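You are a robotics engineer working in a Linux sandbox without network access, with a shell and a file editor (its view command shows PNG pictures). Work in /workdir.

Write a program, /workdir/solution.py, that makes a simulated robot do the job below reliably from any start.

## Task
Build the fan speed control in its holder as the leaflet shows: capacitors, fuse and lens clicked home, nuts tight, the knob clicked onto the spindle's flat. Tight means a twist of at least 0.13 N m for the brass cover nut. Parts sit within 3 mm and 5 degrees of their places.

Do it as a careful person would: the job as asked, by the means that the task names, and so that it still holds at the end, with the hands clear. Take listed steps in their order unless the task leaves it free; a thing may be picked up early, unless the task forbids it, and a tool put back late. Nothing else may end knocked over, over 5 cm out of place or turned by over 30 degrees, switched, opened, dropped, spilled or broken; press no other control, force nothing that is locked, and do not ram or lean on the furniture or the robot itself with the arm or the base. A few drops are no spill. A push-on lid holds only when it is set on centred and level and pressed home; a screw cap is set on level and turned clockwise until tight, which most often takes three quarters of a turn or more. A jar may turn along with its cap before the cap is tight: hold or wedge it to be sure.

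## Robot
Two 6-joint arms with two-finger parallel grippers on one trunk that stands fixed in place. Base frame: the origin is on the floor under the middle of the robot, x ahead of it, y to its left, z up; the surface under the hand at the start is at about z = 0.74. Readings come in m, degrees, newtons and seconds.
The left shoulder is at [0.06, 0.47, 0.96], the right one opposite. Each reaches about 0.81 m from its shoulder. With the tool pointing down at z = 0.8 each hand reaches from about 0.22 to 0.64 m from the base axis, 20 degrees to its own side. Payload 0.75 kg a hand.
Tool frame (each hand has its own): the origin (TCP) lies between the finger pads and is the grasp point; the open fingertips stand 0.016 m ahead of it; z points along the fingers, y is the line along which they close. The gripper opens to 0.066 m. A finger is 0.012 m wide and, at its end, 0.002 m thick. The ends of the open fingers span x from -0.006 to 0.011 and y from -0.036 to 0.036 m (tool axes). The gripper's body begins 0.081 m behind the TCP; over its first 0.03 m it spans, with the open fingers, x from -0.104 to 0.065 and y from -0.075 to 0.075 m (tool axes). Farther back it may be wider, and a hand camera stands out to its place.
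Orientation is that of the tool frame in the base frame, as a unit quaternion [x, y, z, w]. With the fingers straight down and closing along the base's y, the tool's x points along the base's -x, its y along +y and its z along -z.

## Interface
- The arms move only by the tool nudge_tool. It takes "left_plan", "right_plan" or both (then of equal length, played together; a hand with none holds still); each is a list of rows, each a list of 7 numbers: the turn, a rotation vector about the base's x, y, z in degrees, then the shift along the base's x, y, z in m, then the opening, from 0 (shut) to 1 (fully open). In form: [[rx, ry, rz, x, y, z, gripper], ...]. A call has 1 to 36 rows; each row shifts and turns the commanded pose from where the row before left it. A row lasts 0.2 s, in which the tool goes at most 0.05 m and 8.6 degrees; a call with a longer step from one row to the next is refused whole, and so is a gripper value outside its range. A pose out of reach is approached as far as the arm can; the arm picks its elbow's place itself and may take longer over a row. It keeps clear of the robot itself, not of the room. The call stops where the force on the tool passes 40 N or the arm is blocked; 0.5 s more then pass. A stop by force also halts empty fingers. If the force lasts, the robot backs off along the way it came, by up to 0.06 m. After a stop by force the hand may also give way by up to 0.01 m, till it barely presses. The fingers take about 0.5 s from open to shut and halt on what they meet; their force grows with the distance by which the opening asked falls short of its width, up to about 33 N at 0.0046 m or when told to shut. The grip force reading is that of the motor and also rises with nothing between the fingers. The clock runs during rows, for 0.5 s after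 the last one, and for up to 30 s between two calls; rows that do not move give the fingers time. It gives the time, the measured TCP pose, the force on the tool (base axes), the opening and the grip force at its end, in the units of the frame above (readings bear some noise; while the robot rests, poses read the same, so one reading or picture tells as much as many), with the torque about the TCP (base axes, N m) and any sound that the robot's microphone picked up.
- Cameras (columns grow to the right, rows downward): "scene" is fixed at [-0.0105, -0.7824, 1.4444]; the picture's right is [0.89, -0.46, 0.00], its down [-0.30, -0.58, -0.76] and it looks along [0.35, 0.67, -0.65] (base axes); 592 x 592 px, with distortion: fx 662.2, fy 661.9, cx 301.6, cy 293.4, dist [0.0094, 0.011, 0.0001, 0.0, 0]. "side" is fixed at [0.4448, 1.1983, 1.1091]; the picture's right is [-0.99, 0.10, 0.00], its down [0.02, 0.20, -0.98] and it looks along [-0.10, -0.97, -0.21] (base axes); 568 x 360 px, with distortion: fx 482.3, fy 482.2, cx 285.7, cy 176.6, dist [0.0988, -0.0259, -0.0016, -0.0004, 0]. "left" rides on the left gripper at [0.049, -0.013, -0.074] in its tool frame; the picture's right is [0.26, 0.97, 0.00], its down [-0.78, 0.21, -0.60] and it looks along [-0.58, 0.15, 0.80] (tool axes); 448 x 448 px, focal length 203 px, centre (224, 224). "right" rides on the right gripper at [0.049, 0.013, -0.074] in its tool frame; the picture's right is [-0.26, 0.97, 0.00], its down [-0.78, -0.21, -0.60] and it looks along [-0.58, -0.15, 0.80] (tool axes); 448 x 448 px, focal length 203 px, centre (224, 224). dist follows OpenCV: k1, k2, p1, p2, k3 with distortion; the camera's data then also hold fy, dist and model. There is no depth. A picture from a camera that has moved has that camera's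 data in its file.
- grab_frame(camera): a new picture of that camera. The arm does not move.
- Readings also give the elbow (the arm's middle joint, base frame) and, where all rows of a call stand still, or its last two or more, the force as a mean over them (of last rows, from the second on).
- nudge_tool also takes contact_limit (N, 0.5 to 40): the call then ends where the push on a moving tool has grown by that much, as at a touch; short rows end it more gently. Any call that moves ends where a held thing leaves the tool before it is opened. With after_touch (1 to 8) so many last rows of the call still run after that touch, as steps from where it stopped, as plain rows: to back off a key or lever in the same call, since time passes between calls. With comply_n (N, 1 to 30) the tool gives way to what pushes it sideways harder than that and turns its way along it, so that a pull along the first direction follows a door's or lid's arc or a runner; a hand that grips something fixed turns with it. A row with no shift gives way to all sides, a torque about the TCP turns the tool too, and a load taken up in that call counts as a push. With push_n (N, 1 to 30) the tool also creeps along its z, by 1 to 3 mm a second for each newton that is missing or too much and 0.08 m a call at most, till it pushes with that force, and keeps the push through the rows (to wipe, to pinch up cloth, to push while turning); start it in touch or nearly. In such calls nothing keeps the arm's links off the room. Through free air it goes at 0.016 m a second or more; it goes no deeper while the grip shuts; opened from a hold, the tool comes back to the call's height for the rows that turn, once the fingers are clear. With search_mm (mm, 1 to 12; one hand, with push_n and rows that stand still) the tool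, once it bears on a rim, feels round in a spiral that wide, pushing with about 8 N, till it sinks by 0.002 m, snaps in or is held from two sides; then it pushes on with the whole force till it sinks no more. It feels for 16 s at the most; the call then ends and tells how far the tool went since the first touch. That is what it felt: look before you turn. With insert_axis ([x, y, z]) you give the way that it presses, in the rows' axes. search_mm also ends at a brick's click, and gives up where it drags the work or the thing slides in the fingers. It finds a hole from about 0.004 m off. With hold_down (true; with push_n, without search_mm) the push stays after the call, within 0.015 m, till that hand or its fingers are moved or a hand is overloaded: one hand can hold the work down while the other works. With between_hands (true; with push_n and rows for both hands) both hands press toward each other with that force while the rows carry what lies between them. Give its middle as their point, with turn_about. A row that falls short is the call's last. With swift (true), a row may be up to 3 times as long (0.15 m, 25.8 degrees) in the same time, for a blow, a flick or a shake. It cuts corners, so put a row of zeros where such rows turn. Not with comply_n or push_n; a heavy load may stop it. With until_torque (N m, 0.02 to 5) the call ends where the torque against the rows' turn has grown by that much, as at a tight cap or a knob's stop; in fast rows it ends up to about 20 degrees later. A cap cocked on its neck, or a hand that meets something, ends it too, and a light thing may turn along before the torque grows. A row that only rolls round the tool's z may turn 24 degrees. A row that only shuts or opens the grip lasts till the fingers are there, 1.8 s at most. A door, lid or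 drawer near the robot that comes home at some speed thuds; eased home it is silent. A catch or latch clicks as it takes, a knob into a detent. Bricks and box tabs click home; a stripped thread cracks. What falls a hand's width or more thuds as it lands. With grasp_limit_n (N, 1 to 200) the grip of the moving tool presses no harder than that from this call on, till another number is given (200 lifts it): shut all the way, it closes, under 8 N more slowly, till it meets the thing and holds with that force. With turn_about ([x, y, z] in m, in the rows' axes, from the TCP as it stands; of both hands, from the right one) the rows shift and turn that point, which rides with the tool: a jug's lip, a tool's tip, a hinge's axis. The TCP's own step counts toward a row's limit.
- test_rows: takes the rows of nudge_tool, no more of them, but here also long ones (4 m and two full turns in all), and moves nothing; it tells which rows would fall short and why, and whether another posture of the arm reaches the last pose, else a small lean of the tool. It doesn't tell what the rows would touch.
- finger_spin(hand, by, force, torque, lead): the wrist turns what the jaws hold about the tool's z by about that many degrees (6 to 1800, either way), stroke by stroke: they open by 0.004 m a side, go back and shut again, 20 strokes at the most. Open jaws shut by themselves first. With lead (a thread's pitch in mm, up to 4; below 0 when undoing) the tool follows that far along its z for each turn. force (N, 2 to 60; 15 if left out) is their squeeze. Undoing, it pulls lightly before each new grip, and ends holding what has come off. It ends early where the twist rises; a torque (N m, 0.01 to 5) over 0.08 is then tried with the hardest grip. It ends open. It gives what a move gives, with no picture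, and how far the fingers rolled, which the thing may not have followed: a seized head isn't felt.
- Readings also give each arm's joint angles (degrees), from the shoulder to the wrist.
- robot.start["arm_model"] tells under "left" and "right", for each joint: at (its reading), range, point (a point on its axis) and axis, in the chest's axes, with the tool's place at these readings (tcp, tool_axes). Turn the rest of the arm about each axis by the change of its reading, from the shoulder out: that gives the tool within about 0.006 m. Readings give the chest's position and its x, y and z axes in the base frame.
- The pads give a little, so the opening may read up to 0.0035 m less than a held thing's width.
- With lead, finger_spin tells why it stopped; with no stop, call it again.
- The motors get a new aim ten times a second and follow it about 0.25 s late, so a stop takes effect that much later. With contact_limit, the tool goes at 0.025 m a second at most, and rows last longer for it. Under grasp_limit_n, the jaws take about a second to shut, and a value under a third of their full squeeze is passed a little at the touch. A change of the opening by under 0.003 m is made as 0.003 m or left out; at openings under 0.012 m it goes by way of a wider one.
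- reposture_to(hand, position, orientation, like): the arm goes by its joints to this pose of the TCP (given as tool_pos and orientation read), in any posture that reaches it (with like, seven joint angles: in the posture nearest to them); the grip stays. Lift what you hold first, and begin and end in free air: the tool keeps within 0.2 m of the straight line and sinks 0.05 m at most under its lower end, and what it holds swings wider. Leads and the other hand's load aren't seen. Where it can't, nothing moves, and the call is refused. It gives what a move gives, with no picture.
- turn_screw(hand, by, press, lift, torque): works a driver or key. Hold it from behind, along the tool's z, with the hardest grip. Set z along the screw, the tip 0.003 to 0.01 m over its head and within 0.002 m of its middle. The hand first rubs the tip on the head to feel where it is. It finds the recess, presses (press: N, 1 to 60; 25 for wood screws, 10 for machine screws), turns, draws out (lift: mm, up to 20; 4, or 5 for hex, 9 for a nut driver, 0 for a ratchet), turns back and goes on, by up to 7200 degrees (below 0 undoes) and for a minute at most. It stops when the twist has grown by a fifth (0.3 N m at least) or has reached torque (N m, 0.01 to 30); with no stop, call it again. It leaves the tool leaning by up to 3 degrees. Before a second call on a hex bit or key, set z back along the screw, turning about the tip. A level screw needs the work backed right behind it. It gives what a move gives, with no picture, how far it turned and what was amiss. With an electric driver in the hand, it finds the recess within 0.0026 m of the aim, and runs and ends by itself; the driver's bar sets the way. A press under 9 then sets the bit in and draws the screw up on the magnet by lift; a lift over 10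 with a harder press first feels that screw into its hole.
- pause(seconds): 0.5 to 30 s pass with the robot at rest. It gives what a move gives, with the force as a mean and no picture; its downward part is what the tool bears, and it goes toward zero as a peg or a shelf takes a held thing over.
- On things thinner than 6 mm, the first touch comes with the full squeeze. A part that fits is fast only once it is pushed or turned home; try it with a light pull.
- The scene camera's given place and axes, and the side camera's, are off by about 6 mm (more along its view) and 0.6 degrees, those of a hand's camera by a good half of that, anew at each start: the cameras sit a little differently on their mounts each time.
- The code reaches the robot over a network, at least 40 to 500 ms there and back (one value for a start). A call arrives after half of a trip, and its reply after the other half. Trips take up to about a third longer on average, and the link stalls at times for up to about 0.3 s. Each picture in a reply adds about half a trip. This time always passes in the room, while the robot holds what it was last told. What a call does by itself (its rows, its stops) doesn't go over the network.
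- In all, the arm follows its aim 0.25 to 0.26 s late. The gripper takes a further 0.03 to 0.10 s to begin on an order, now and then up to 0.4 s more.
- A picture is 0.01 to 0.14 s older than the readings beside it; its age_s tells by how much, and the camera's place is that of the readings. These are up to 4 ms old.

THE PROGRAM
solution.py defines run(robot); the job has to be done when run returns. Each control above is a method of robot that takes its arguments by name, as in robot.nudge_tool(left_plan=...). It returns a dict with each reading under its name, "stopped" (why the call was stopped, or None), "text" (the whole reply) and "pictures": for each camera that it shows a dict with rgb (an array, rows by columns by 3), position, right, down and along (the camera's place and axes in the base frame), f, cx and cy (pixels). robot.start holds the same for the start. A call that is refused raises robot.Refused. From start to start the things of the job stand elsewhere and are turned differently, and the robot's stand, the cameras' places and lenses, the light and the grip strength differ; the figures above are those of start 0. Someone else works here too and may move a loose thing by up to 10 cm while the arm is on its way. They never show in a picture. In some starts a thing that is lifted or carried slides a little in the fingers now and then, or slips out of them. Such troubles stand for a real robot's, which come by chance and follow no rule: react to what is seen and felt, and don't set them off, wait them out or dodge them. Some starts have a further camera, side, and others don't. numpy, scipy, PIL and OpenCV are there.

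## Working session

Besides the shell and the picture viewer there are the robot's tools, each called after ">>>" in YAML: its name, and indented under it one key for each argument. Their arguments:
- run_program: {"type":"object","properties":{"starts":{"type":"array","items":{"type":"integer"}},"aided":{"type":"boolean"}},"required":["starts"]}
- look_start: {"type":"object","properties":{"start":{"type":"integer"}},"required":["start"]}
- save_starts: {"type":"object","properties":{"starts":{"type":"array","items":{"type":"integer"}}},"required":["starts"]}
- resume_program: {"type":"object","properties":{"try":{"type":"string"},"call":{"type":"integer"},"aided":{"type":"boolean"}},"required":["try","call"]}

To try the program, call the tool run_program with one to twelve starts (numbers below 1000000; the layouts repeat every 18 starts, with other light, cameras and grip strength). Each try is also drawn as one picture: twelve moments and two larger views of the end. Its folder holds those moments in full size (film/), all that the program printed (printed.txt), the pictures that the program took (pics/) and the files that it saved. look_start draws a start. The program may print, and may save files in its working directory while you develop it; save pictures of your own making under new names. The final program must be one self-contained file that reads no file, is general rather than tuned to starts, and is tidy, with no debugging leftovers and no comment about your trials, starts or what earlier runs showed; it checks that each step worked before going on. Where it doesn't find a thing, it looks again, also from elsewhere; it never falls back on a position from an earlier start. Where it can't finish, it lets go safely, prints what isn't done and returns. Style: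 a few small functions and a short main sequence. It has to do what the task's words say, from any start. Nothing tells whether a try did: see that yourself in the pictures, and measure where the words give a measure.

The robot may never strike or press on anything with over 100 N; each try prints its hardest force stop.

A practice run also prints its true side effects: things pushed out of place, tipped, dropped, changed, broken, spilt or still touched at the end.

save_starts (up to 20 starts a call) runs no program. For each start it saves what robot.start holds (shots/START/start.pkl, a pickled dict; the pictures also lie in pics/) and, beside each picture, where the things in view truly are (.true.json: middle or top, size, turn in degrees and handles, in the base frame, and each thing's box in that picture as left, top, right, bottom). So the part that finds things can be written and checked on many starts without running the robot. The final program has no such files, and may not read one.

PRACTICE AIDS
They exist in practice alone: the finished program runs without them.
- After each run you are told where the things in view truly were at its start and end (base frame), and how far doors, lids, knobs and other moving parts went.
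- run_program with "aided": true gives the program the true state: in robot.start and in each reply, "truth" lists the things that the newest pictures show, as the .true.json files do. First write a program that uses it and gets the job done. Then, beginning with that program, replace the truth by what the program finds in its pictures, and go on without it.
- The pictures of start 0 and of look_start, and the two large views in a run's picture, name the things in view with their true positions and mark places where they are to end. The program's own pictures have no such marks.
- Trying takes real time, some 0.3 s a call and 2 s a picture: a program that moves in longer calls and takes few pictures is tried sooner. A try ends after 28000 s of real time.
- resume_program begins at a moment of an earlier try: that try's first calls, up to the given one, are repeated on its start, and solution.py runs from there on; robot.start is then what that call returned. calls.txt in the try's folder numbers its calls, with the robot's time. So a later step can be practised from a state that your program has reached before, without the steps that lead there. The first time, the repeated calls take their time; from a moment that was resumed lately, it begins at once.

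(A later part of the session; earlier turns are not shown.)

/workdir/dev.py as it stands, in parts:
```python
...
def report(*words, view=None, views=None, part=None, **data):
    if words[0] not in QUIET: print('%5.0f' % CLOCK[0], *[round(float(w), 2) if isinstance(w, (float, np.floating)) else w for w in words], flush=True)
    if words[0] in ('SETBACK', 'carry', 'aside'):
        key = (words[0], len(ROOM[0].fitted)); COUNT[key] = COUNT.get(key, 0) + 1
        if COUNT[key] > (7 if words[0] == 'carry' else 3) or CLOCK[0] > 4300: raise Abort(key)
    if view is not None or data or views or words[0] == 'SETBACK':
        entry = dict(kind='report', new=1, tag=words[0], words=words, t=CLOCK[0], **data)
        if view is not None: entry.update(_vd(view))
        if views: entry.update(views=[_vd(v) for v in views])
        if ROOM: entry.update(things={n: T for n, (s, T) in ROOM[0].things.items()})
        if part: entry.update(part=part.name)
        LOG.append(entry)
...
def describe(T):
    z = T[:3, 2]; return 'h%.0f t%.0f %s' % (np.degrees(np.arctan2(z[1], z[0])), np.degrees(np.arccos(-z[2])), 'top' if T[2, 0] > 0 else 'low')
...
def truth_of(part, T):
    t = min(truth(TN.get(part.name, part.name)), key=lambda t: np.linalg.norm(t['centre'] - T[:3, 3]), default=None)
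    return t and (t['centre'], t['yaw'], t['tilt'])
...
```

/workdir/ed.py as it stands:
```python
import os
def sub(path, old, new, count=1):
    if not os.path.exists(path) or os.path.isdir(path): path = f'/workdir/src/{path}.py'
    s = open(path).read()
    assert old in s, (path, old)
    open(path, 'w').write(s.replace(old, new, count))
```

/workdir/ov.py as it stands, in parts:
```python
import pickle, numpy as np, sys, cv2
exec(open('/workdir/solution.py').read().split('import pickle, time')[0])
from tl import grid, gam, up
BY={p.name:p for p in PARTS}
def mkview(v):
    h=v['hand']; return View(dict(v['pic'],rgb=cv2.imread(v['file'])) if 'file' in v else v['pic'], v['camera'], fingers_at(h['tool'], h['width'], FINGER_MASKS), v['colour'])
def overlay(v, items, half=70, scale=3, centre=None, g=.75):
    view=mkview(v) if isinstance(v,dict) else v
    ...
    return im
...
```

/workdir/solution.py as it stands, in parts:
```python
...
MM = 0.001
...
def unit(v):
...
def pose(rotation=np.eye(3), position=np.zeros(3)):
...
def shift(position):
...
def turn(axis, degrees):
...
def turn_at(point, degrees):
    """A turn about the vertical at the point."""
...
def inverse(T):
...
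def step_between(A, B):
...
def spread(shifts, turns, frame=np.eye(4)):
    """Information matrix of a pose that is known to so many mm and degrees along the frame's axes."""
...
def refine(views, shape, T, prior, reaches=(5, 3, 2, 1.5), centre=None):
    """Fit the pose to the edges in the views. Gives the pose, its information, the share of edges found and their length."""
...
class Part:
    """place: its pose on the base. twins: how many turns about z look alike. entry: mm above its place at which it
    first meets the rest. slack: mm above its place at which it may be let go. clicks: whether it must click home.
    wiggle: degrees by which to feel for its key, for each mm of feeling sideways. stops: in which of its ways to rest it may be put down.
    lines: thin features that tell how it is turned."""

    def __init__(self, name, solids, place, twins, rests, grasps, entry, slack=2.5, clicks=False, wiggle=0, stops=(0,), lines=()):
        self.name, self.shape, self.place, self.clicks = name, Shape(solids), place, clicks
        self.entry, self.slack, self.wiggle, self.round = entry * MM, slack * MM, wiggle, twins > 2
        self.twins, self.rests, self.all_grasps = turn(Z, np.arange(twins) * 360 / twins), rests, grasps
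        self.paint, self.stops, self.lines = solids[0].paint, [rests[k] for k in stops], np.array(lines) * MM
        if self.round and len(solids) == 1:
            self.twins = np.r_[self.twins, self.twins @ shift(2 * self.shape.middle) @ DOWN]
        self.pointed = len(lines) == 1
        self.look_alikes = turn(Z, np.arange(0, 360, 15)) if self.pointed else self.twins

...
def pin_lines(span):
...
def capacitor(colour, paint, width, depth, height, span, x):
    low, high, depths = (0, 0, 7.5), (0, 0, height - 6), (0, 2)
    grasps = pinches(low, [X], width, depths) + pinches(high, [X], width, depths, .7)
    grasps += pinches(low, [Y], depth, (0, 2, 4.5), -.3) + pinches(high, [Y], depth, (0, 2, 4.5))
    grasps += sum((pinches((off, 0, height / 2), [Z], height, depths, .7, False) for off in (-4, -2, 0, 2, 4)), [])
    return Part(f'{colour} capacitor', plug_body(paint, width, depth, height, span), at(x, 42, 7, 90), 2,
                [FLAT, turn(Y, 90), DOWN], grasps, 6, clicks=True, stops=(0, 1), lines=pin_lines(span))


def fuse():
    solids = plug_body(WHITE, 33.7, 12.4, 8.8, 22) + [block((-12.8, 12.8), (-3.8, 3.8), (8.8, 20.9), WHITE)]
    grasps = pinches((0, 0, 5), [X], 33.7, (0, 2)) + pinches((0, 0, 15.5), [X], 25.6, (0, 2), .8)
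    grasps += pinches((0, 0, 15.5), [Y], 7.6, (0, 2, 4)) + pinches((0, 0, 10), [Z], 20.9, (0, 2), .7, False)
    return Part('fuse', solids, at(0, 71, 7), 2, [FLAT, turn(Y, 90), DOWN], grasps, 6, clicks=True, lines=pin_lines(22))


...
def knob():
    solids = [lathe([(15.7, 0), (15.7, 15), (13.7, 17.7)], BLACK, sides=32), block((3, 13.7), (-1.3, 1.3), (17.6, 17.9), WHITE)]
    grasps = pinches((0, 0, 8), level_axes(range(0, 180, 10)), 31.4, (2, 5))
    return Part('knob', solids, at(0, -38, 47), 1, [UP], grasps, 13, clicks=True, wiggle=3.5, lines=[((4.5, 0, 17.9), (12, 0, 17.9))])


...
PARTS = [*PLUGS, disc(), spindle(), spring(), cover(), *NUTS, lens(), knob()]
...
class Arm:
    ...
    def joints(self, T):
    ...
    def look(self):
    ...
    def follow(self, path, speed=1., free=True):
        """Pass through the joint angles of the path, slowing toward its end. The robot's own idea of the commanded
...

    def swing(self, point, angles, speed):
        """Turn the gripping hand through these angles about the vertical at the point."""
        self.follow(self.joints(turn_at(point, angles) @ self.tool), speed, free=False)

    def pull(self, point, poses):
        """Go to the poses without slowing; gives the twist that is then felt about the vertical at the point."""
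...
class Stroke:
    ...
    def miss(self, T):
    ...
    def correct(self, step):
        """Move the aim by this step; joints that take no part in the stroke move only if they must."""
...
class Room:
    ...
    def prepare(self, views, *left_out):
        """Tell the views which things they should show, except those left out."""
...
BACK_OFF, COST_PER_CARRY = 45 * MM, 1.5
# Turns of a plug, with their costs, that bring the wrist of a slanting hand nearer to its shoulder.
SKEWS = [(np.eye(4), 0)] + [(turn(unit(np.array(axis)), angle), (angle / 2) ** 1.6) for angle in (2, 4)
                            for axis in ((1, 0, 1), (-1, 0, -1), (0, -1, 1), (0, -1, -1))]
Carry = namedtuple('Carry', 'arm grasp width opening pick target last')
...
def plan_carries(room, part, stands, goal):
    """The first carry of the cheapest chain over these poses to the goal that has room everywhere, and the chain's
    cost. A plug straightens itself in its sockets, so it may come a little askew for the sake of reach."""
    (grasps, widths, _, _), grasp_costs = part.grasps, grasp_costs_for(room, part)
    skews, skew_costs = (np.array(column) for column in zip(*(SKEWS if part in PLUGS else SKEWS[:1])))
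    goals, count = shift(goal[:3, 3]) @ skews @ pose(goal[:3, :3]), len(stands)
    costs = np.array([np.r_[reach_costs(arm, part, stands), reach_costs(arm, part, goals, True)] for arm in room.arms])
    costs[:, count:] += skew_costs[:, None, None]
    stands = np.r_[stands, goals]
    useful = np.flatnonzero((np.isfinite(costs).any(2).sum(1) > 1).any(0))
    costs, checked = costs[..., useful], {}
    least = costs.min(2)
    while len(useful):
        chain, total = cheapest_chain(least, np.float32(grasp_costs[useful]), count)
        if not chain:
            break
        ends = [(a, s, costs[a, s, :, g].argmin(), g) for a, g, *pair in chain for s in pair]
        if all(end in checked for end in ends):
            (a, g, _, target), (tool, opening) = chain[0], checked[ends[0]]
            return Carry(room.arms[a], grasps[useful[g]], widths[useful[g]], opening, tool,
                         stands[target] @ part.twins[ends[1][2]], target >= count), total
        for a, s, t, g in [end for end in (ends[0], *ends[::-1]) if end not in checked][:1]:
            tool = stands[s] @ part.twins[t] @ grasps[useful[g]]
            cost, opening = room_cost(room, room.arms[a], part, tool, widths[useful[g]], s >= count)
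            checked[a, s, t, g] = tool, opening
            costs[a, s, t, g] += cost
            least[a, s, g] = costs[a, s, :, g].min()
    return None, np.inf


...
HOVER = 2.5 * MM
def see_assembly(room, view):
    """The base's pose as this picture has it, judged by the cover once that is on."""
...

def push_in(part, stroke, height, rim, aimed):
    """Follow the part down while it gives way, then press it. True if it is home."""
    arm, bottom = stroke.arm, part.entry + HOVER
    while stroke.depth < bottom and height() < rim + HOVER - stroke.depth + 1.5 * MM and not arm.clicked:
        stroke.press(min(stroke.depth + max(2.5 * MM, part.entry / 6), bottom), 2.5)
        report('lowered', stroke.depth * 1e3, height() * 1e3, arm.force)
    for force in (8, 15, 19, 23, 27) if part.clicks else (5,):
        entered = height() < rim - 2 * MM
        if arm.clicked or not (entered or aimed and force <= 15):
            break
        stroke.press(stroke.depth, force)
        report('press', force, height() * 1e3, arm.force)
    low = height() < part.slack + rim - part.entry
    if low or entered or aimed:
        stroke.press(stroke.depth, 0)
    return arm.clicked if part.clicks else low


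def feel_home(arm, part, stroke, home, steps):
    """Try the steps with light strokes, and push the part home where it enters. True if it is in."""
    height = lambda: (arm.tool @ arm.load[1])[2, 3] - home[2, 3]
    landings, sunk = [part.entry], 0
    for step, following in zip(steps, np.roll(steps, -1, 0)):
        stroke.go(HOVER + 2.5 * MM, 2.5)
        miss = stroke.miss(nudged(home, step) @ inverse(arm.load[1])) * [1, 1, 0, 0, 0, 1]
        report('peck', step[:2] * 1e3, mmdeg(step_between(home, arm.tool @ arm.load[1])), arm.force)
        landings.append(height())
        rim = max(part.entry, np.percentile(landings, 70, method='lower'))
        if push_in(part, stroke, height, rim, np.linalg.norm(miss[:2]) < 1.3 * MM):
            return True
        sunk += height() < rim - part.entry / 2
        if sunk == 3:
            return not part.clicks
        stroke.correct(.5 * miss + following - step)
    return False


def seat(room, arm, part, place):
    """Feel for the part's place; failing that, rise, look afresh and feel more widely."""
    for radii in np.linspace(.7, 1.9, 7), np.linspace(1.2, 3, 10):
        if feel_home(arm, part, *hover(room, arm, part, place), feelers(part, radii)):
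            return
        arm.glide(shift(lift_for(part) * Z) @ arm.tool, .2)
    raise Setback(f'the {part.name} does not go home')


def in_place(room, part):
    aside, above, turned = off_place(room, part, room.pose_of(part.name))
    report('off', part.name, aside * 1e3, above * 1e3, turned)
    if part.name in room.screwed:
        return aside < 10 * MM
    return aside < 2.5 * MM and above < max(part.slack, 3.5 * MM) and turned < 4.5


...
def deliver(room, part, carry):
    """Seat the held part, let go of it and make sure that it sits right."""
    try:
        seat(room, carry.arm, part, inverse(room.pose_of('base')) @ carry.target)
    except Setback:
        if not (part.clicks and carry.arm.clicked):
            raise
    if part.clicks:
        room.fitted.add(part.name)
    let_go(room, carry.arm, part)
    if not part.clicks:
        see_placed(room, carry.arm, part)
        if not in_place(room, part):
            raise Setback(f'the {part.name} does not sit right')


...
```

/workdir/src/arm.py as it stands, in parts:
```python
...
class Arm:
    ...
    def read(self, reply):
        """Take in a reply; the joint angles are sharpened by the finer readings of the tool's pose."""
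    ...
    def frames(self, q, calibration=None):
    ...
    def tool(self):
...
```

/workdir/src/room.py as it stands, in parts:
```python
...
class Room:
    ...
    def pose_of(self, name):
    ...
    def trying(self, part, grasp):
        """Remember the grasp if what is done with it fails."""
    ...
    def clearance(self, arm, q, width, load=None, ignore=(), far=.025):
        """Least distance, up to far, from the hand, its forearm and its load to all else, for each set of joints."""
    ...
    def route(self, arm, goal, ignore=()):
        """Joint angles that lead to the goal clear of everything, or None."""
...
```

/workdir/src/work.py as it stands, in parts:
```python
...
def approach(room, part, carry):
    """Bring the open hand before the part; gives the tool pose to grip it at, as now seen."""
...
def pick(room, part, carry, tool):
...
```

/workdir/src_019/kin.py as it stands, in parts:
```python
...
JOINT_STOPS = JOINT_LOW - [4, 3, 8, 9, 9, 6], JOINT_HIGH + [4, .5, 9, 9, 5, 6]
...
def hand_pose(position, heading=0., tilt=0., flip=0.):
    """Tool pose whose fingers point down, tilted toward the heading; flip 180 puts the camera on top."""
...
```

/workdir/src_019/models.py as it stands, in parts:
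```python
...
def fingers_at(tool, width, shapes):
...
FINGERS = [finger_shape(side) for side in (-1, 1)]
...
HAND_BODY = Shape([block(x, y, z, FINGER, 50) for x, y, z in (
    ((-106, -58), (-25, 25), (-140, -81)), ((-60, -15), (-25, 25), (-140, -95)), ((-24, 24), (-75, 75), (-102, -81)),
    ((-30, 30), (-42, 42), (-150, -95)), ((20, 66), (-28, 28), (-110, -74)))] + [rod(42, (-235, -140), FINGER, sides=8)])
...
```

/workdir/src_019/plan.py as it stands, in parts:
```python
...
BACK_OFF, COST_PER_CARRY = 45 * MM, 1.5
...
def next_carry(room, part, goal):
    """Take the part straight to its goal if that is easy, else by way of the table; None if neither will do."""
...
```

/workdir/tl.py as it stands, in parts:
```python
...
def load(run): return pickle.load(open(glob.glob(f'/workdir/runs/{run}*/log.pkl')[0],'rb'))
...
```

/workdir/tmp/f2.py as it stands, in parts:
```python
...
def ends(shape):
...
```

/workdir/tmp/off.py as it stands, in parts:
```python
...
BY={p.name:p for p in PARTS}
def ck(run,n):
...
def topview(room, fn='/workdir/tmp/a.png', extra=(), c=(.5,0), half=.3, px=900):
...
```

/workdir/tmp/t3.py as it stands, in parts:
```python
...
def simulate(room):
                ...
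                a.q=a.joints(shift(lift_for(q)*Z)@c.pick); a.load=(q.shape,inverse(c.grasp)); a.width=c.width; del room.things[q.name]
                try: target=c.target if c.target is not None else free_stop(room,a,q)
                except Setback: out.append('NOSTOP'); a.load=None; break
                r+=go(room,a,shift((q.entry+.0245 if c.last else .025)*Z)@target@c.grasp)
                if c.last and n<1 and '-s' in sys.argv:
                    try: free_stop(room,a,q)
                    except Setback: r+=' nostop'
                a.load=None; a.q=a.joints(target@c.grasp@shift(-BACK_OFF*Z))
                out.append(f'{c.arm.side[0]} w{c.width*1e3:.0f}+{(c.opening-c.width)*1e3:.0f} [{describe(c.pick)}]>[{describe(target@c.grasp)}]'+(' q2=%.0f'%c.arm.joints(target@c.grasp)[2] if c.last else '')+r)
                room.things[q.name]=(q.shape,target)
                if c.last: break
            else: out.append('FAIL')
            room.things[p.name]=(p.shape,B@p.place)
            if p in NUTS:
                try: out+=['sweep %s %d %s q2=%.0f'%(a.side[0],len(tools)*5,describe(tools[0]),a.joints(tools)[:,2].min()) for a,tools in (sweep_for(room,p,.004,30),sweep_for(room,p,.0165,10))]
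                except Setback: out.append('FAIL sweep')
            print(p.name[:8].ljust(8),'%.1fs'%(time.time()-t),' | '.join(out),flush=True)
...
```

```bash
cd /workdir; cat x_knob.py; cat tmp/k1.py; cat x_nut.py; ls runs | tail -30
```

```text
def tell(room, arm, tag):
    out = []
    for cam in (arm.side, 'side', 'scene'):
        try: arm.robot.grab_frame(camera=cam)
        except Exception: continue
        out.append((cam, [(t['name'][:5], t['centre'], t['yaw']) for t in truth('spindle') + truth('knob')]))
    report('TELL', tag, out)
def swing(arm, foot, angle):
    start = arm.tool
    arm.follow(arm.joints(shift(foot) @ turn(Z, np.linspace(0, angle, 6)[1:]) @ shift(-foot) @ start), .4, free=False)
def run(robot):
    room, tag = resumed(robot)
    try:
        room.fitted.add('far nut'); part = PARTS[-1]
        locate(room, part)
        carry = next_carry(room, part, room.pose_of('base') @ part.place); arm = carry.arm
        pick(room, part, carry, approach(room, part, carry))
        yaw = 0
        for on, to in ((0, 15), (0, 0), (0, -15), (0, None)):
            stroke, home = hover(room, arm, part, part.place @ turn(Z, on))
            tell(room, arm, 'hover')
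            stroke.go(HOVER + 2.5 * MM, 2.5); stroke.press(10 * MM, 2.5)
            off = lambda: mmdeg(step_between(home, arm.tool @ arm.load[1]))
            report('partly', off()); tell(room, arm, 'partly')
            if to is None: break
            swing(arm, home[:3, 3], to); report('swung', off()); tell(room, arm, 'swung')
            arm.glide(shift(30 * MM * Z) @ arm.tool, .2); tell(room, arm, 'lifted')
        push_in(part, stroke, lambda: (arm.tool @ arm.load[1])[2, 3] - home[2, 3], part.entry, True)
        report('pushed', arm.clicked, off()); tell(room, arm, 'pushed')
        swing(arm, home[:3, 3], 20); report('swung', off()); tell(room, arm, 'swung')
        let_go(room, arm, part); tell(room, arm, 'free')
    except Exception: traceback.print_exc(file=__import__('sys').stdout)
    dump()
from ov import *
np.set_printoptions(suppress=True,linewidth=200,precision=1)
p=BY['knob']; ims=[]
yaw=lambda T:np.degrees(np.arctan2(T[1,0],T[0,0]))
for run in ['019_start%d'%s for s in (1,2,5,6,11,14,17)]+['025_start2']:
    R=reports(run,'load','assembly')
    for e,a in zip(R,R[1:]):
        if e['tag']=='load' and e['part']=='knob' and a['tag']=='assembly' and a['t']==e['t']:
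            tr=e['views'][0]['truth']; tr=tr['things'] if isinstance(tr,dict) else tr
            k=[t for t in tr if 'knob' in t['name']][0]; c=[t for t in tr if 'cream' in t['name']][0]
            v=mkview(e['views'][0]); v.expect([(BY['cover'].shape,a['T'])])
            f=refine([v],p.shape,e['T'],spread((.6,.6,.3),(.3,.3,8)),(4,3,2,1.5))
            print(run,int(e['t']),'true',k['yaw']-c['yaw'],'kept %.1f'%(yaw(e['T'])-yaw(a['T'])),'fit %.1f'%(yaw(f.pose)-yaw(a['T'])),'%.2f'%f.share, 'cover yaw %.1f'%yaw(a['T']), c['yaw'])
            last=label(overlay(v,[(p.shape,f.pose)],half=50,scale=3),run)
    ims.append(last)
grid(ims,4)

def nutyaw(arm, part, foot):
    arm.robot.grab_frame(camera=arm.side); return truth_of(part, shift(foot))[1]
def pull(arm, foot, start, a, b, rows):
    q = arm.joints(shift(foot) @ turn(Z, np.linspace(a, b, rows + 1)[1:]) @ shift(-foot) @ start)
    d = q[-1] - arm.q; arm.ways = np.where(np.abs(d) > .04, np.sign(d), arm.ways)
    arm.command(q + arm.lead(q, arm.ways))
    return arm.torque[2] + np.cross(arm.tool[:3, 3] - foot, arm.force)[2]
def run(robot):
    room, tag = resumed(robot)
    try:
        part = NUTS[0]; arm = room.arms[1]
        foot = room.pose_of(part.name)[:3, 3]
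        at_ = lambda depth, h=-25, x=3.4: hand_pose(foot + 18 * MM * Z, h, 30) @ shift(depth * MM * Z - np.array([x, 0, 15.5]) * MM)
        room.take_turn(arm); arm.opening = NUT_OPENING
        room.travel(arm, arm.joints(at_(4) @ shift(-BACK_OFF * Z)))
        foot = see_nut(room, arm, part); print(arm.joints(at_(4)), arm.joints(at_(16)), nutyaw(arm, part, foot))
        for grip, depth in ((0, 4), (1, 4), (1, 4), (0, 13), (1, 13), (1, 14.5), (1, 16), (0, 14), (1, 16), (1, 16), (1, 16), (1, 4), (1, 16), (1, 16), (1, 16), (0, 14), (1, 16), (1, 16), (1, 16), (1, 16), (1, 4), (0, 4)):
            T = at_(depth)
            Stroke(arm, T, FINGERTIP).reach(T, (1.3, 1.3, 1.), 4)
            if grip: arm.grip(0)
            start = arm.tool
            w = arm.width * 1e3; c = apply(inverse(arm.tool), foot + 18 * MM * Z) * 1e3
            ms = [pull(arm, foot, start, -12 * k, -12 * k - 12, 2) for k in range(4)]
            print('PULL', grip, 'depth', depth, 'w %.1f %.1f' % (w, arm.width * 1e3), c.round(1), np.array(ms), 'Fz %.0f' % arm.force[2], (apply(inverse(arm.tool), foot + 18 * MM * Z) * 1e3).round(1), 'turned %.1f' % np.degrees(step_between(start, arm.tool)[5]), 'yaw', nutyaw(arm, part, foot), flush=True)
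            arm.grip(NUT_OPENING); arm.glide(shift(5 * MM * Z) @ arm.tool); arm.follow(arm.joints(shift(5 * MM * Z) @ np.array([at_(depth, h) for h in (-60, -45, -35, -25)])))
    except Exception: traceback.print_exc(file=__import__('sys').stdout)
    dump(); print(' ' * 2500)
018_start10
018_start11
018_start13
018_start14
018_start15
018_start17
018_start2
018_start5
018_start6
018_start7
018_start9
019_start1
019_start10
019_start11
019_start13
019_start14
019_start15
019_start17
019_start2
019_start5
019_start6
019_start7
019_start9
020_start2
021_start2
022_start2
023_start2
024_start2
025_start2
026_start2
```

```bash
cd /workdir; cat > tmp/p2.py <<'E'
from ed import sub
sub('arm', '''
    def swing(self, point, angles, speed):
        """Turn the gripping hand through these angles about the vertical at the point."""
        self.follow(self.joints(turn_at(point, angles) @ self.tool), speed, free=False)
''', '')
sub('parts', "clicks=False, wiggle=0, stops=(0,), lines=()):", "clicks=False, wiggle=0, play=0, stops=(0,), lines=()):")
sub('parts', "self.entry, self.slack, self.wiggle, self.round = entry * MM, slack * MM, wiggle, twins > 2", "self.entry, self.slack, self.wiggle, self.play, self.round = entry * MM, slack * MM, wiggle, play, twins > 2")
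sub('parts', "for each mm of feeling sideways. stops:", "for each mm of feeling sideways. play: degrees by which it turns either way on its key. stops:")
sub('parts', "clicks=True, wiggle=3.5, lines", "clicks=True, wiggle=3.5, play=12, lines")
sub('parts', "6, clicks=True, stops=(0, 1)", "6, clicks=True, wiggle=.4, stops=(0, 1)")
sub('parts', "6, clicks=True, lines=pin_lines(22)", "6, clicks=True, wiggle=.4, lines=pin_lines(22)")
sub('work', '''def push_in(part, stroke, height, rim, aimed):
    """Follow the part down while it gives way, then press it. True if it is home."""
    arm, bottom = stroke.arm, part.entry + HOVER
''', '''def pointing(room, arm, part):
    """Degrees by which the held part is turned from its place, judged in one picture of both."""
    view, = room.prepare([arm.look()], part.name)
    held = refine([view], part.shape, arm.tool @ arm.load[1], spread((.6, .6, .3), (.3, .3, 8)), (4, 3, 2, 1.5))
    return np.degrees(step_between(see_assembly(room, view) @ part.place, held.pose)[5])


def point_to(room, arm, part, angles):
    """Turn the held part to each of these angles from its place; gives how far the hand has turned in all."""
    start, foot, turned = arm.tool, (arm.tool @ arm.load[1])[:3, 3], 0
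    for angle in angles:
        for _ in range(4):
            off = np.clip(angle - pointing(room, arm, part), -25, 25)
            report('pointing', angle, off, turned, truth_of(part, shift(foot)), truth_of(PARTS[5], shift(foot)), arm.force)
            if abs(off) < 1.3:
                break
            arm.follow(arm.joints(turn_at(foot, turned + np.linspace(0, .9 * off, 6)[1:]) @ start), .4, free=False)
            turned += .9 * off
    return turned


def push_in(room, part, stroke, height, rim, aimed):
    """Follow the part down while it gives way, then press it. True if it is home.
    A part with play is first turned through all of it, which brings what it sits on to the middle."""
    arm, bottom, centred = stroke.arm, part.entry + HOVER, not part.play
''')
sub('work', '''        report('lowered', stroke.depth * 1e3, height() * 1e3, arm.force)
''', '''        report('lowered', stroke.depth * 1e3, height() * 1e3, arm.force)
        if not centred and height() < rim - 5 * MM:
            stroke.correct(np.r_[0 * Z, np.radians(point_to(room, arm, part, (part.play, -part.play, 0))) * Z])
            centred = True
''')
sub('work', '''def feel_home(arm, part, stroke, home, steps):
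    """Try the steps with light strokes, and push the part home where it enters. True if it is in."""
    height = lambda: (arm.tool @ arm.load[1])[2, 3] - home[2, 3]
''', '''def feel_home(room, part, stroke, home, steps):
    """Try the steps with light strokes, and push the part home where it enters. True if it is in."""
    arm = stroke.arm
    height = lambda: (arm.tool @ arm.load[1])[2, 3] - home[2, 3]
''')
sub('work', "if push_in(part, stroke, height, rim, np.linalg.norm(miss[:2]) < 1.3 * MM):",
 "aimed = np.linalg.norm(miss[:2] - step[:2]) < np.linalg.norm(step[:2]) + 1.3 * MM\n        if push_in(room, part, stroke, height, rim, aimed):")
sub('work', "for radii in np.linspace(.7, 1.9, 7), np.linspace(1.2, 3, 10):\n        if feel_home(arm, part,", "for radii in np.linspace(.6, 1.7, 9), np.linspace(.6, 2.8, 12):\n        if feel_home(room, part,")
sub('work', "and turned < 4.5", "and turned < (7 if part.name == 'spindle' else 4.5)")
sub('main', '''    if part.clicks:
        room.fitted.add(part.name)
''', '''    if part.clicks:
        room.fitted.add(part.name)
    if part.play:
        point_to(room, carry.arm, part, [0])
''')
sub('plan', '''# Turns of a plug, with their costs, that bring the wrist of a slanting hand nearer to its shoulder.
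SKEWS = [(np.eye(4), 0)] + [(turn(unit(np.array(axis)), angle), (angle / 2) ** 1.6) for angle in (2, 4)
                            for axis in ((1, 0, 1), (-1, 0, -1), (0, -1, 1), (0, -1, -1))]''',
'''# Leans of a plug, with their costs, that bring the wrist of a slanting hand nearer to its shoulder.
SKEWS = [(np.eye(4), 0)] + [(turn(axis, angle), (angle / 2) ** 1.6) for angle in (2, 3.5, 5) for axis in (X, -X, -Y)]''')
sub('plan', "goals, count = shift(goal[:3, 3]) @ skews @ pose(goal[:3, :3]), len(stands)", "tips = shift(goal[:3, 3] - part.entry * Z)\n    goals, count = tips @ skews @ inverse(tips) @ goal, len(stands)")
sub('plan', "so it may come a little askew", "so it may lean a little")
sub('dev.py', "CLOCK[0] > 4300", "CLOCK[0] > 6000")
E
./py tmp/p2.py && ./mk dev.py && sed -i "s/(' q2=%.0f'%c.arm.joints(target@c.grasp)\[2\] if c.last else '')/(' q12=%.0f,%.0f lean%.1f'%(*c.arm.joints(target@c.grasp)[1:3],np.degrees(np.arccos(min(abs(target[2,2]),1)))) if c.last else '')/" tmp/t3.py && cp solution.py tmp/sol_t.py && (timeout 550 ./py tmp/t3.py 019_start13 019_start1 019_start7 > tmp/o1.txt 2>&1 & timeout 550 ./py tmp/t3.py 019_start17 019_start9 12 > tmp/o2.txt 2>&1; wait); grep -E "==|capac|yellow|red|fuse|blue|FAIL|NO" tmp/o1.txt tmp/o2.txt | cut -c12-230
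```

```text
2097 solution.py
== 019_start13 [ 0.5654 -0.0137]
blue cap 7.9s r w34+20 [h45 t15 top]>[h90 t15 top] | l w34+20 [h-90 t45 low]>[h-1 t45 top] q12=68,39 lean2.0
yellow c 20.5s r w30+20 [h-134 t0 low]>[h-135 t0 top] | r w21+20 [h-45 t37 top]>[h-0 t53 low] | l w11+20 [h-90 t45 low]>[h-87 t45 top] q12=67,40 lean2.0
red capa 3.0s r w26+20 [h25 t23 low]>[h105 t23 low] | l w26+20 [h-75 t37 low]>[h1 t52 top] q12=60,61 lean0.0
fuse     3.9s r w34+20 [h-169 t15 top]>[h90 t15 top] | l w34+20 [h-90 t37 top]>[h-89 t52 low] q12=65,49 lean0.0
== 019_start1 [0.5636 0.0311]
blue cap 6.4s r w34+20 [h76 t7 top]>[h-15 t8 top] | l w34+20 [h-15 t52 low]>[h0 t38 top] q12=58,56 lean0.0
yellow c 14.9s l w21+20 [h-124 t30 top]>[h-90 t60 low] | l w11+20 [h0 t52 low]>[h-90 t38 top] q12=59,53 lean0.0
red capa 3.8s r w26+20 [h170 t8 top]>[h-15 t8 top] | l w26+20 [h-15 t37 low]>[h0 t52 top] q12=51,80 lean0.0
fuse     2.9s r w34+13 [h-61 t30 top]>[h90 t30 top] | l w26+20 [h-90 t52 low]>[h-90 t38 top] q12=56,60 lean0.0
spring   13.7s FAIL
== 019_start7 [0.5718 0.0254]
blue cap 4.8s r w34+20 [h-72 t24 top]>[h-15 t23 top] | l w34+20 [h-15 t52 low]>[h-0 t38 top] q12=60,53 lean0.0
yellow c 23.0s r w30+20 [h97 t15 top]>[h75 t15 top] | l w21+20 [h-15 t38 top]>[h-90 t52 low] | l w11+20 [h0 t52 low]>[h-90 t38 top] q12=61,49 lean0.0
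red capa 3.6s r w18+7 [h66 t7 low]>[h75 t7 low] | l w26+20 [h-15 t37 low]>[h-0 t52 top] q12=52,79 lean0.0
fuse     0.6s FAIL
== 019_start17 [ 0.5694 -0.0876]
blue cap 8.5s r w34+13 [h-82 t1 low]>[h165 t15 low] | r w34+20 [h-15 t45 low]>[h-1 t45 top] q12=63,48 lean0.0
yellow c 22.0s l w21+20 [h-35 t38 top]>[h-0 t53 low] | l w11+20 [h-90 t23 top]>[h15 t23 top] | r w11+20 [h15 t45 low]>[h89 t45 top] q12=64,47 lean0.0
red capa 6.5s r w26+20 [h28 t1 low]>[h165 t0 low] | r w26+20 [h-15 t37 low]>[h-1 t52 top] q12=57,68 lean0.0
fuse     4.2s r w34+20 [h4 t15 low]>[h90 t15 low] | l w26+20 [h-90 t37 top]>[h-90 t52 low] q12=68,41 lean2.0
== 019_start9 [0.5726 0.0762]
blue cap 3.5s r w24+20 [h-144 t18 top]>[h-0 t53 low] | l w14+20 [h-90 t45 low]>[h-90 t45 top] q12=63,51 lean0.0
yellow c 8.9s l w21+20 [h19 t38 top]>[h-90 t52 low] | l w11+20 [h0 t52 low]>[h-90 t38 top] q12=56,61 lean0.0
red capa 3.2s r w26+20 [h81 t22 top]>[h90 t23 top] | l w26+20 [h-90 t37 low]>[h0 t52 top] q12=47,91 lean0.0
fuse     2.3s r w21+20 [h4 t22 low]>[h75 t22 low] | l w34+20 [h-15 t45 low]>[h-90 t45 top] q12=55,68 lean0.0
== 12 [ 0.565 -0.07 ]
blue cap 9.8s r w34+20 [h0 t0 low]>[h150 t0 low] | r w34+20 [h-30 t45 low]>[h-0 t45 top] q12=66,43 lean0.0
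yellow c 5.9s r w21+20 [h65 t37 top]>[h90 t53 low] | r w11+20 [h0 t45 low]>[h90 t45 top] q12=66,44 lean0.0
red capa 0.5s r w26+13 [h-29 t37 low]>[h-0 t52 top] q12=58,65 lean0.0
fuse     4.1s r w34+13 [h39 t37 top]>[h-0 t37 top] | l w26+20 [h-0 t37 top]>[h-88 t53 low] q12=68,42 lean2.0
```

```bash
cd /workdir; cat tmp/r1.py; cat ov.py; cat tmp/ds_spring.py; cat tmp/v2.py
```

```text
exec(open('tmp/off.py').read())
room=ck('019_start15',253); p=BY['fuse']
print(room.pose_of('fuse')); 
c=next_carry(room,p,room.pose_of('base')@p.place); arm=c.arm
print(arm.side,arm.q,[ (a.side,a.q,a.tool[:3,3]) for a in room.arms], c.opening)
arm.opening=max(c.opening,.045)
goal=arm.joints(c.pick@shift(-BACK_OFF*Z)); print(goal, room.clearance(arm,np.array([arm.q,goal]),arm.opening))
for n in room.things:
    print(n, room.clearance(arm,np.array([arm.q,goal]),arm.opening,ignore=[k for k in room.things if k!=n]))
print(room.route(arm,goal) is not None)
topview(room,extra=[(HAND_BODY,c.pick@shift(-BACK_OFF*Z))]+fingers_at(c.pick@shift(-BACK_OFF*Z),arm.opening,FINGERS),c=(.45,-.1))
room=ck('019_start7',[l.split()[2] for l in open('runs/019_start7/printed.txt') if 'CK' in l and 'setback' in l][0])
print([(a.side,a.q,a.tool[:3,3],a.load is not None) for a in room.arms])
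import pickle, numpy as np, sys, cv2
exec(open('/workdir/solution.py').read().split('import pickle, time')[0])
from tl import grid, gam, up
BY={p.name:p for p in PARTS}
def mkview(v):
    h=v['hand']; return View(dict(v['pic'],rgb=cv2.imread(v['file'])) if 'file' in v else v['pic'], v['camera'], fingers_at(h['tool'], h['width'], FINGER_MASKS), v['colour'])
def overlay(v, items, half=70, scale=3, centre=None, g=.75):
    view=mkview(v) if isinstance(v,dict) else v
    c=view.project(apply(items[0][1], items[0][0].middle) if centre is None else centre)
    x0,y0=np.clip(np.int32(c-half),0,448-2*half)
    im=up(gam(np.uint8(view.rgb),g)[y0:y0+2*half,x0:x0+2*half],scale).copy()
    for (shape,T),col in zip(items,((0,255,255),(255,0,255),(0,255,0),(255,128,0))):
        for p in seen_edges(view,shape,T)[1]:
            cv2.circle(im,tuple(np.int32(((p-[x0,y0]+.5)*scale-.5)*16)),14,col,-1,cv2.LINE_AA,4)
    return im
def label(im,t): cv2.putText(im,t,(4,14),0,.45,(255,255,255),1,cv2.LINE_AA); return im
def reports(run,*tags): return [e for e in pickle.load(open(f'/workdir/runs/{run}/log.pkl','rb')) if e['kind']=='report' and (not tags or e['tag'] in tags)]
exec(open('ov.py').read())
import glob
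out=[]
for d in sorted(glob.glob('runs/01[79]_start*')):
    run=d[5:]
    R=reports(run)
    sv=[e for e in R if e['tag']=='survey']
    out.append(dict(run=run,tag='survey',t=0,views=sv,things=sv[0]['things'] if sv else None))
    for e in R:
        if e.get('part')=='spring' and e['tag'] in('inspect','load','approach','placed'): out.append(dict(e,run=run))
    for e in out:
        for v in e['views']:
            if 'file' not in v:
                v['file']='/workdir/tmp/sp/%d.png'%id(v['pic']['rgb'])+'.%s.png'%run; cv2.imwrite(v['file'],v['pic']['rgb']); v['pic']={k:x for k,x in v['pic'].items() if k!='rgb'}
pickle.dump(out,open('tmp/spring.pkl','wb')); print(len(out))
exec(open('ov.py').read())
D=pickle.load(open('tmp/spring.pkl','rb')); ims=[]
def tex(view):
    L=np.log(view.rgb.mean(2)+20); k=cv2.getStructuringElement(cv2.MORPH_ELLIPSE,(5,5))
    T=cv2.morphologyEx(L,cv2.MORPH_CLOSE,k)-cv2.morphologyEx(L,cv2.MORPH_OPEN,k)
    T=cv2.GaussianBlur(cv2.morphologyEx(T,cv2.MORPH_CLOSE,k),(0,0),.7)
    return T**2/(T**2+.25**2)
def crop(view,c,t):
    x0,y0=np.clip(np.int32(c-28),0,448-56)
    a=gam(np.uint8(view.rgb),.75)[y0:y0+56,x0:x0+56]; b=np.uint8(np.dstack([tex(view),view.likeness(STEEL),view.likeness(STEEL)])*255)[y0:y0+56,x0:x0+56]
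    ims.append(label(up(np.vstack([a,b]),1.8).copy(),t))
seen=set()
for e in D:
    key=e['run'],e['tag']
    if key in seen or not e['run'].startswith('019') or e['tag']=='approach' or not e['views']: continue
    seen.add(key)
    if e['tag']=='survey':
        c=[t['centre'] for v in e['views'] for t in (v['truth']['things'] if isinstance(v['truth'],dict) else v['truth']) if 'spring' in t['name']][0]
        vs=[mkview(v) for v in e['views']]; v=views_of(vs,np.array(c),1)[0]; crop(v,v.project(np.array(c)),e['run'][9:]+' sv')
    else:
        v=mkview(e['views'][-1]); crop(v,v.project(apply(e['T'],BY['spring'].shape.middle)),e['run'][9:]+' '+e['tag'][:3])
grid(ims,12)
```

```bash
cd /workdir; ./py tmp/r1.py; grep -E "fuse|SETBACK|CK" runs/019_start7/printed.txt | cut -c1-170 | head -40
```

```text
[[ 0.929  -0.0042  0.3699  0.5853]
 [ 0.3699  0.0025 -0.929  -0.3072]
 [ 0.0029  1.      0.0038  0.7462]
 [ 0.      0.      0.      1.    ]]
right [ 23.0868  37.1313  93.6184 -32.3805  33.183   68.1985] [('right', array([ 23.0868,  37.1313,  93.6184, -32.3805,  33.183 ,  68.1985]), array([ 0.5667, -0.3148,  0.7883])), ('left', array([-13.209 , -27.0954, 123.3166,   1.3542,  86.7431,   2.5788]), array([0.2615, 0.4214, 1.0214]))] 0.0537
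[16.4285 49.8421 60.0765 -0.1252 71.4142 89.8617] [0.0155 0.0088]
stand [0.025 0.025]
base [0.025 0.025]
leaflet [0.0193 0.0088]
wall [0.025  0.0236]
table [0.025 0.025]
tray [0.025 0.025]
cover [0.025 0.025]
contact disc [0.025 0.025]
knob [0.025 0.025]
fuse [0.0196 0.025 ]
near nut [0.025 0.025]
far nut [0.025 0.025]
spindle [0.025 0.025]
lens [0.025 0.025]
spring [0.0155 0.025 ]
blue capacitor [0.025 0.025]
yellow capacitor [0.025 0.025]
red capacitor [0.025 0.025]
False
[('right', array([ 13.6884, -28.811 , 124.8966,   1.9633,  85.2795,  -4.4182]), array([ 0.259 , -0.4199,  1.0191]), False), ('left', array([ -66.088 ,   48.1907,   86.0091,   81.1916,   40.0349, -119.3179]), array([ 0.4112, -0.0129,  0.7847]), False)]
  168 find fuse [(0.68, 0.67)]
  168 CK 78 known
  296 SETBACK the blue capacitor is not where it was
  296 CK 110 setback
  403 CK 142 done blue capacitor
  679 CK 225 done yellow capacitor
  850 CK 283 done red capacitor
  878 inspect fuse 3 0.45 0.53
  878 aside fuse right 33.7 h-19 t55 low
  885 approach fuse 0.42 [ 1.33 -0.16  0.22  0.    0.01  0.1 ]
  904 load fuse 1 [0.23 0.27 0.39] [-1.3   0.21 -0.74  0.15 -0.    0.09]
  941 inspect fuse 3 0.79 0.7
  941 aside fuse right 33.7 h-15 t7 low
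  956 approach fuse 0.77 [-0.15 -0.27  0.02 -0.   -0.   -0.2 ]
  972 load fuse 1 [0.31 0.42 0.42] [-0.46  0.78 -0.26 -0.17 -0.    0.67]
 1010 inspect fuse 3 0.68 0.82
 1010 carry fuse right 33.7 h4 t21 top h90 t23 top False
 1022 approach fuse 0.74 [ 0.18  0.21 -0.06  0.    0.   -0.24]
 1037 load fuse 1 [0.64 0.71 0.81] [ 0.51 -0.07  0.29 -0.   -0.    0.12]
 1037 SETBACK no free way for the right arm
 1037 CK 343 setback
 1085 inspect fuse 3 0.7 0.68
 1085 carry fuse right 33.7 h-14 t29 low h90 t38 low False
 1101 approach fuse 0.75 [ 0.51 -0.4  -0.09 -0.01 -0.01  0.71]
 1113 load fuse 1 [0.76 0.76 0.76] [-0.02 -0.22 -0.01 -0.04  0.   -0.2 ]
 1113 SETBACK no free way for the right arm
 1113 CK 365 setback
 1150 inspect fuse 3 0.71 0.78
 1150 carry fuse right 20.9 h-105 t8 top h75 t8 top False
 1162 approach fuse 0.8 [ 0.06  0.3  -0.01 -0.   -0.01 -0.91]
 1174 load fuse 0 [0.67 0.66 0.68] [ 0.  0.  0. -0. -0. -0.]
 1217 inspect fuse 3 0.64 0.72
 1217 carry fuse left 25.6 h-14 t53 low h-90 t38 top True
 1232 approach fuse 0.45 [-1.97  0.81 -0.49 -0.01 -0.02  0.5 ]
 1253 load fuse 1 [0.23 0.58 0.55] [ 1.98  0.09  0.99 -0.01  0.   -0.03]
 1264 load fuse 1 [0.34 0.65 0.67] [-0.74  0.1  -0.37  0.06 -0.   -0.06]
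 1276 load fuse 0 [0.66 0.67 0.69] [ 0.  0.  0. -0. -0.  0.]
 1332 CK 439 done fuse
 1446 CK 478 done contact disc
 1549 CK 514 done spindle
```

View /workdir/tmp/a.png

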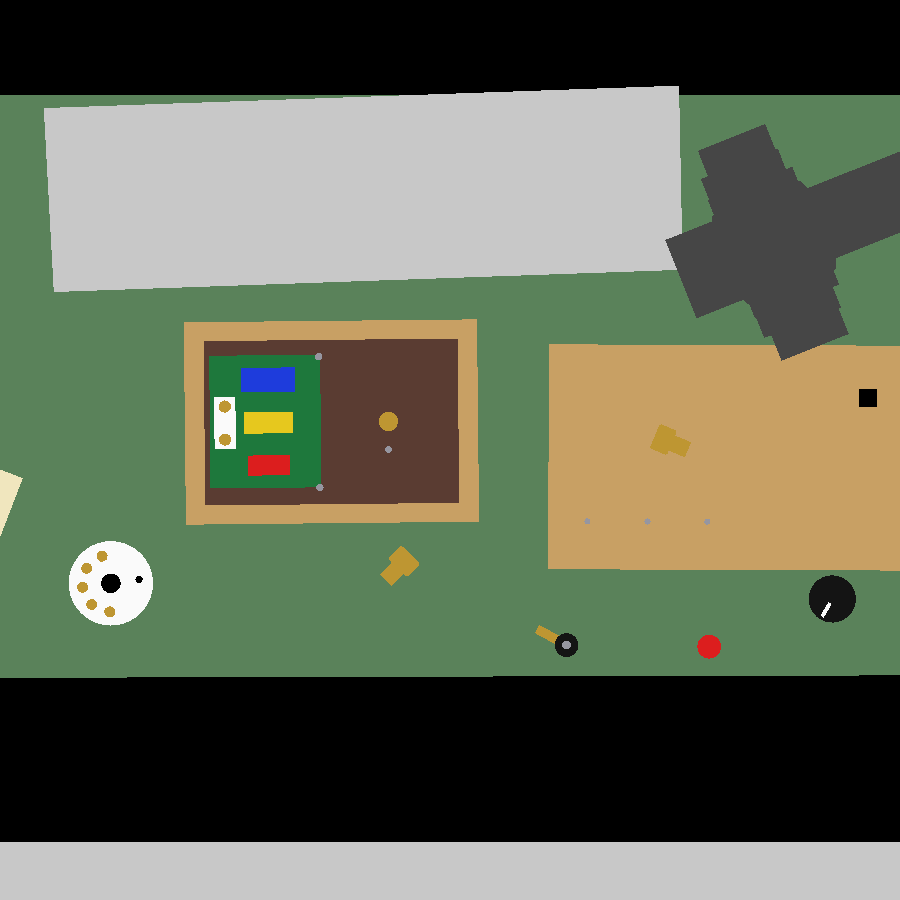

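```bash
cd /workdir; cat > tmp/p3.py <<'E'
from ed import sub
sub('room', '''        end_room, end_points = check(ends), arm.frames(ends)[6][:, :3, 3]
        lifts = sorted(product((0, 7, 15, 28, 45), repeat=2), key=sum)
        for lift, tuck in [(lift, tuck) for tuck in (0, .5, 1) for lift in lifts]:
            vias = ends - np.outer(lift, np.eye(6)[1])
            vias[:, 1:3] += tuck * ([-15, 115] - vias[:, 1:3])
            corners = np.array([ends[0], *vias, ends[1]])
''', '''        end_room, tools = check(ends), arm.frames(ends)[6]
        pairs = lambda *values: sorted(product(values, repeat=2), key=sum)
        for back, tuck, lift in product(pairs(0, .04, .09), (0, .5, 1), pairs(0, 7, 15, 28, 45)):
            drawn = arm.joints(shift(np.outer(back, .6 * Z - X)) @ tools).clip(*JOINT_STOPS)
            drawn = np.where(np.abs(drawn - ends).max(1, keepdims=True) < 60, drawn, ends)
            vias = drawn - np.outer(lift, np.eye(6)[1])
            vias[:, 1:3] += tuck * ([-15, 115] - vias[:, 1:3])
            corners = np.array([ends[0], drawn[0], *vias, drawn[1], ends[1]])
''')
sub('room', "None, :3, 3] - end_points, axis=2)", "None, :3, 3] - tools[:, :3, 3], axis=2)")
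sub('main', '''    tool = approach(room, part, carry)
    with room.trying(part, carry.grasp):
        pick(room, part, carry, tool)
''', '''    with room.trying(part, carry.grasp):
        pick(room, part, carry, approach(room, part, carry))
''')
sub('work', '''            tool = approach(room, other, carry)
            with room.trying(other, carry.grasp):
                pick(room, other, carry, tool)
''', '''            with room.trying(other, carry.grasp):
                pick(room, other, carry, approach(room, other, carry))
''')
E
./py tmp/p3.py; ./mk dev.py; cat > tmp/r2.py <<'E'
exec(open('tmp/off.py').read())
import time
room=ck('019_start15',253); p=BY['fuse']
c=next_carry(room,p,room.pose_of('base')@p.place); arm=c.arm
arm.opening=max(c.opening,.045)
goal=arm.joints(c.pick@shift(-BACK_OFF*Z)); t=time.time(); r=room.route(arm,goal); print(r is not None and len(r), time.time()-t)
for n in 343,365:
    room=ck('019_start7',n); arm=room.arms[0]
    print(arm.q, arm.tool[:3,3], describe(arm.tool), [(k,round(room.clearance(arm,arm.q,arm.width,arm.load,ignore=[j for j in room.things if j!=k])[0]*1e3,1)) for k in room.things if room.clearance(arm,arm.q,arm.width,arm.load,ignore=[j for j in room.things if j!=k])[0]<.02])
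    goal=arm.joints(hand_pose([.45,-.05,.8],90,23,180)); t=time.time(); r=room.route(arm,goal); print(r is not None and len(r), time.time()-t)
topview(room,extra=[(HAND_BODY,arm.tool)]+fingers_at(arm.tool,arm.width,FINGERS),c=(.5,-.05))
E
./py tmp/r2.py
```

```text
2097 solution.py
False 6.0111002922058105
[  39.5891   26.6662  110.3773  -24.2831   29.1263 -125.3006] [ 0.4329 -0.2138  0.7946] h5 t21 top [('spindle', np.float64(15.7))]
118 6.754394769668579
[ 44.2236  29.042  108.6072 -42.9189  36.0942  91.3993] [ 0.4377 -0.2133  0.795 ] h-14 t28 low [('near nut', np.float64(19.8)), ('spindle', np.float64(11.6))]
63 3.972264051437378
```

View /workdir/tmp/a.png

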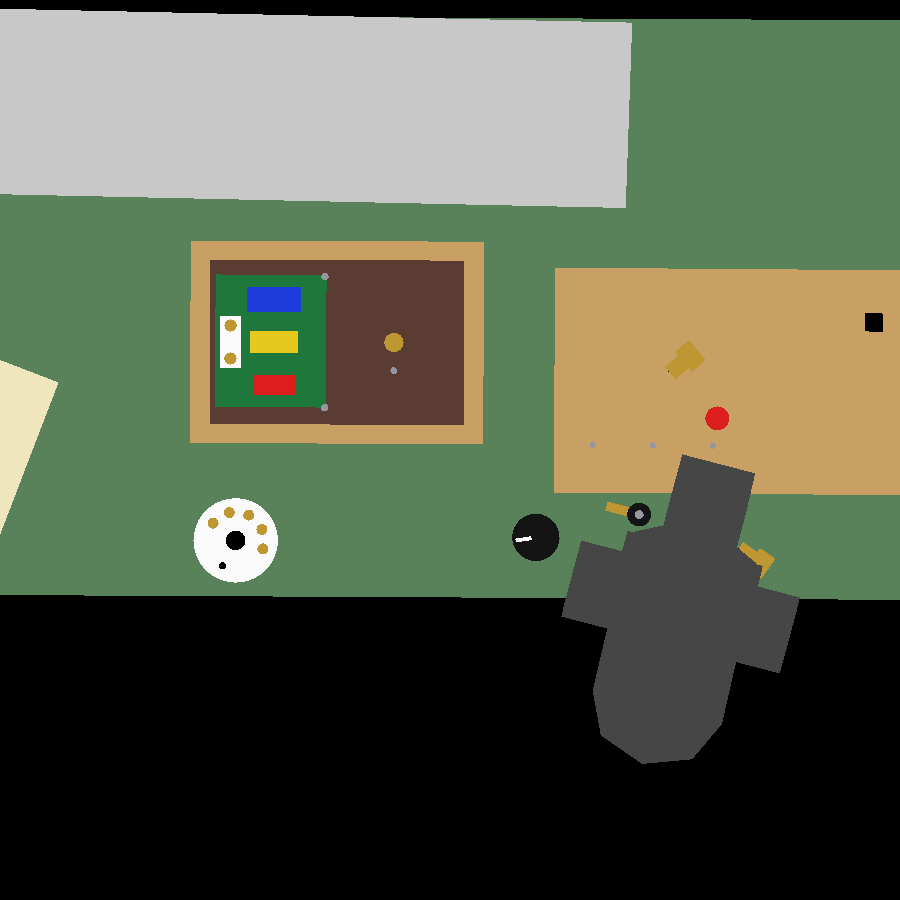

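```bash
cd /workdir; cat > tmp/r3.py <<'E'
exec(open('tmp/off.py').read())
room=ck('019_start15',253); p=BY['fuse']
c=next_carry(room,p,room.pose_of('base')@p.place); arm=c.arm
arm.opening=max(c.opening,.045)
goal=arm.joints(c.pick@shift(-BACK_OFF*Z)); ends=np.array([arm.q,goal]); tools=arm.frames(ends)[6]
print(tools[:,:3,3])
for e in 0,1:
  for way in (.6*Z-X, Z, -tools[e,:3,2]):
    q=arm.joints(shift(np.outer(np.arange(0,.1,.01),way))@tools[e])
    print(e,way,room.clearance(arm,q,arm.opening)*1e3, q[-1])
E
./py tmp/r3.py
```

```text
[[ 0.5667 -0.3148  0.7883]
 [ 0.5882 -0.3148  0.8048]]
0 [-1.   0.   0.6] [15.5085 21.3993 25.     25.     25.     25.     25.     25.     25.     25.    ] [ 28.492   18.9684 113.652  -35.8251  33.9025  76.4982]
0 [0. 0. 1.] [15.5085 21.6539 23.3082 24.7903 25.     25.     25.     25.     25.     25.    ] [ 23.0868  27.4319  90.6964 -24.3849  44.3148  58.2303]
0 [-0.4373  0.1188  0.8914] [15.5085 22.3016 25.     25.     25.     25.     25.     25.     25.     25.    ] [ 26.4985  23.3167  99.907  -28.263   41.051   65.6829]
1 [-1.   0.   0.6] [ 8.8266  8.4673  8.1669 13.4724 23.904  25.     25.     25.     25.     25.    ] [19.5729 28.6601 88.1118 -0.148  64.5723 93.0401]
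1 [0. 0. 1.] [ 8.8266  8.8171  8.8076  8.7981  8.7886  8.7791  8.8286  8.8191  9.9222 13.702 ] [16.4285 44.2224 52.9985 -0.1136 84.1118 89.8139]
1 [-0.0042  0.0025  1.    ] [ 8.8266  8.7911  8.7556  8.7201  8.6846  8.6491  8.6726  8.6372 10.2226 14.0399] [16.4616 44.1401 53.1508 -0.1138 84.0419 89.8473]
```

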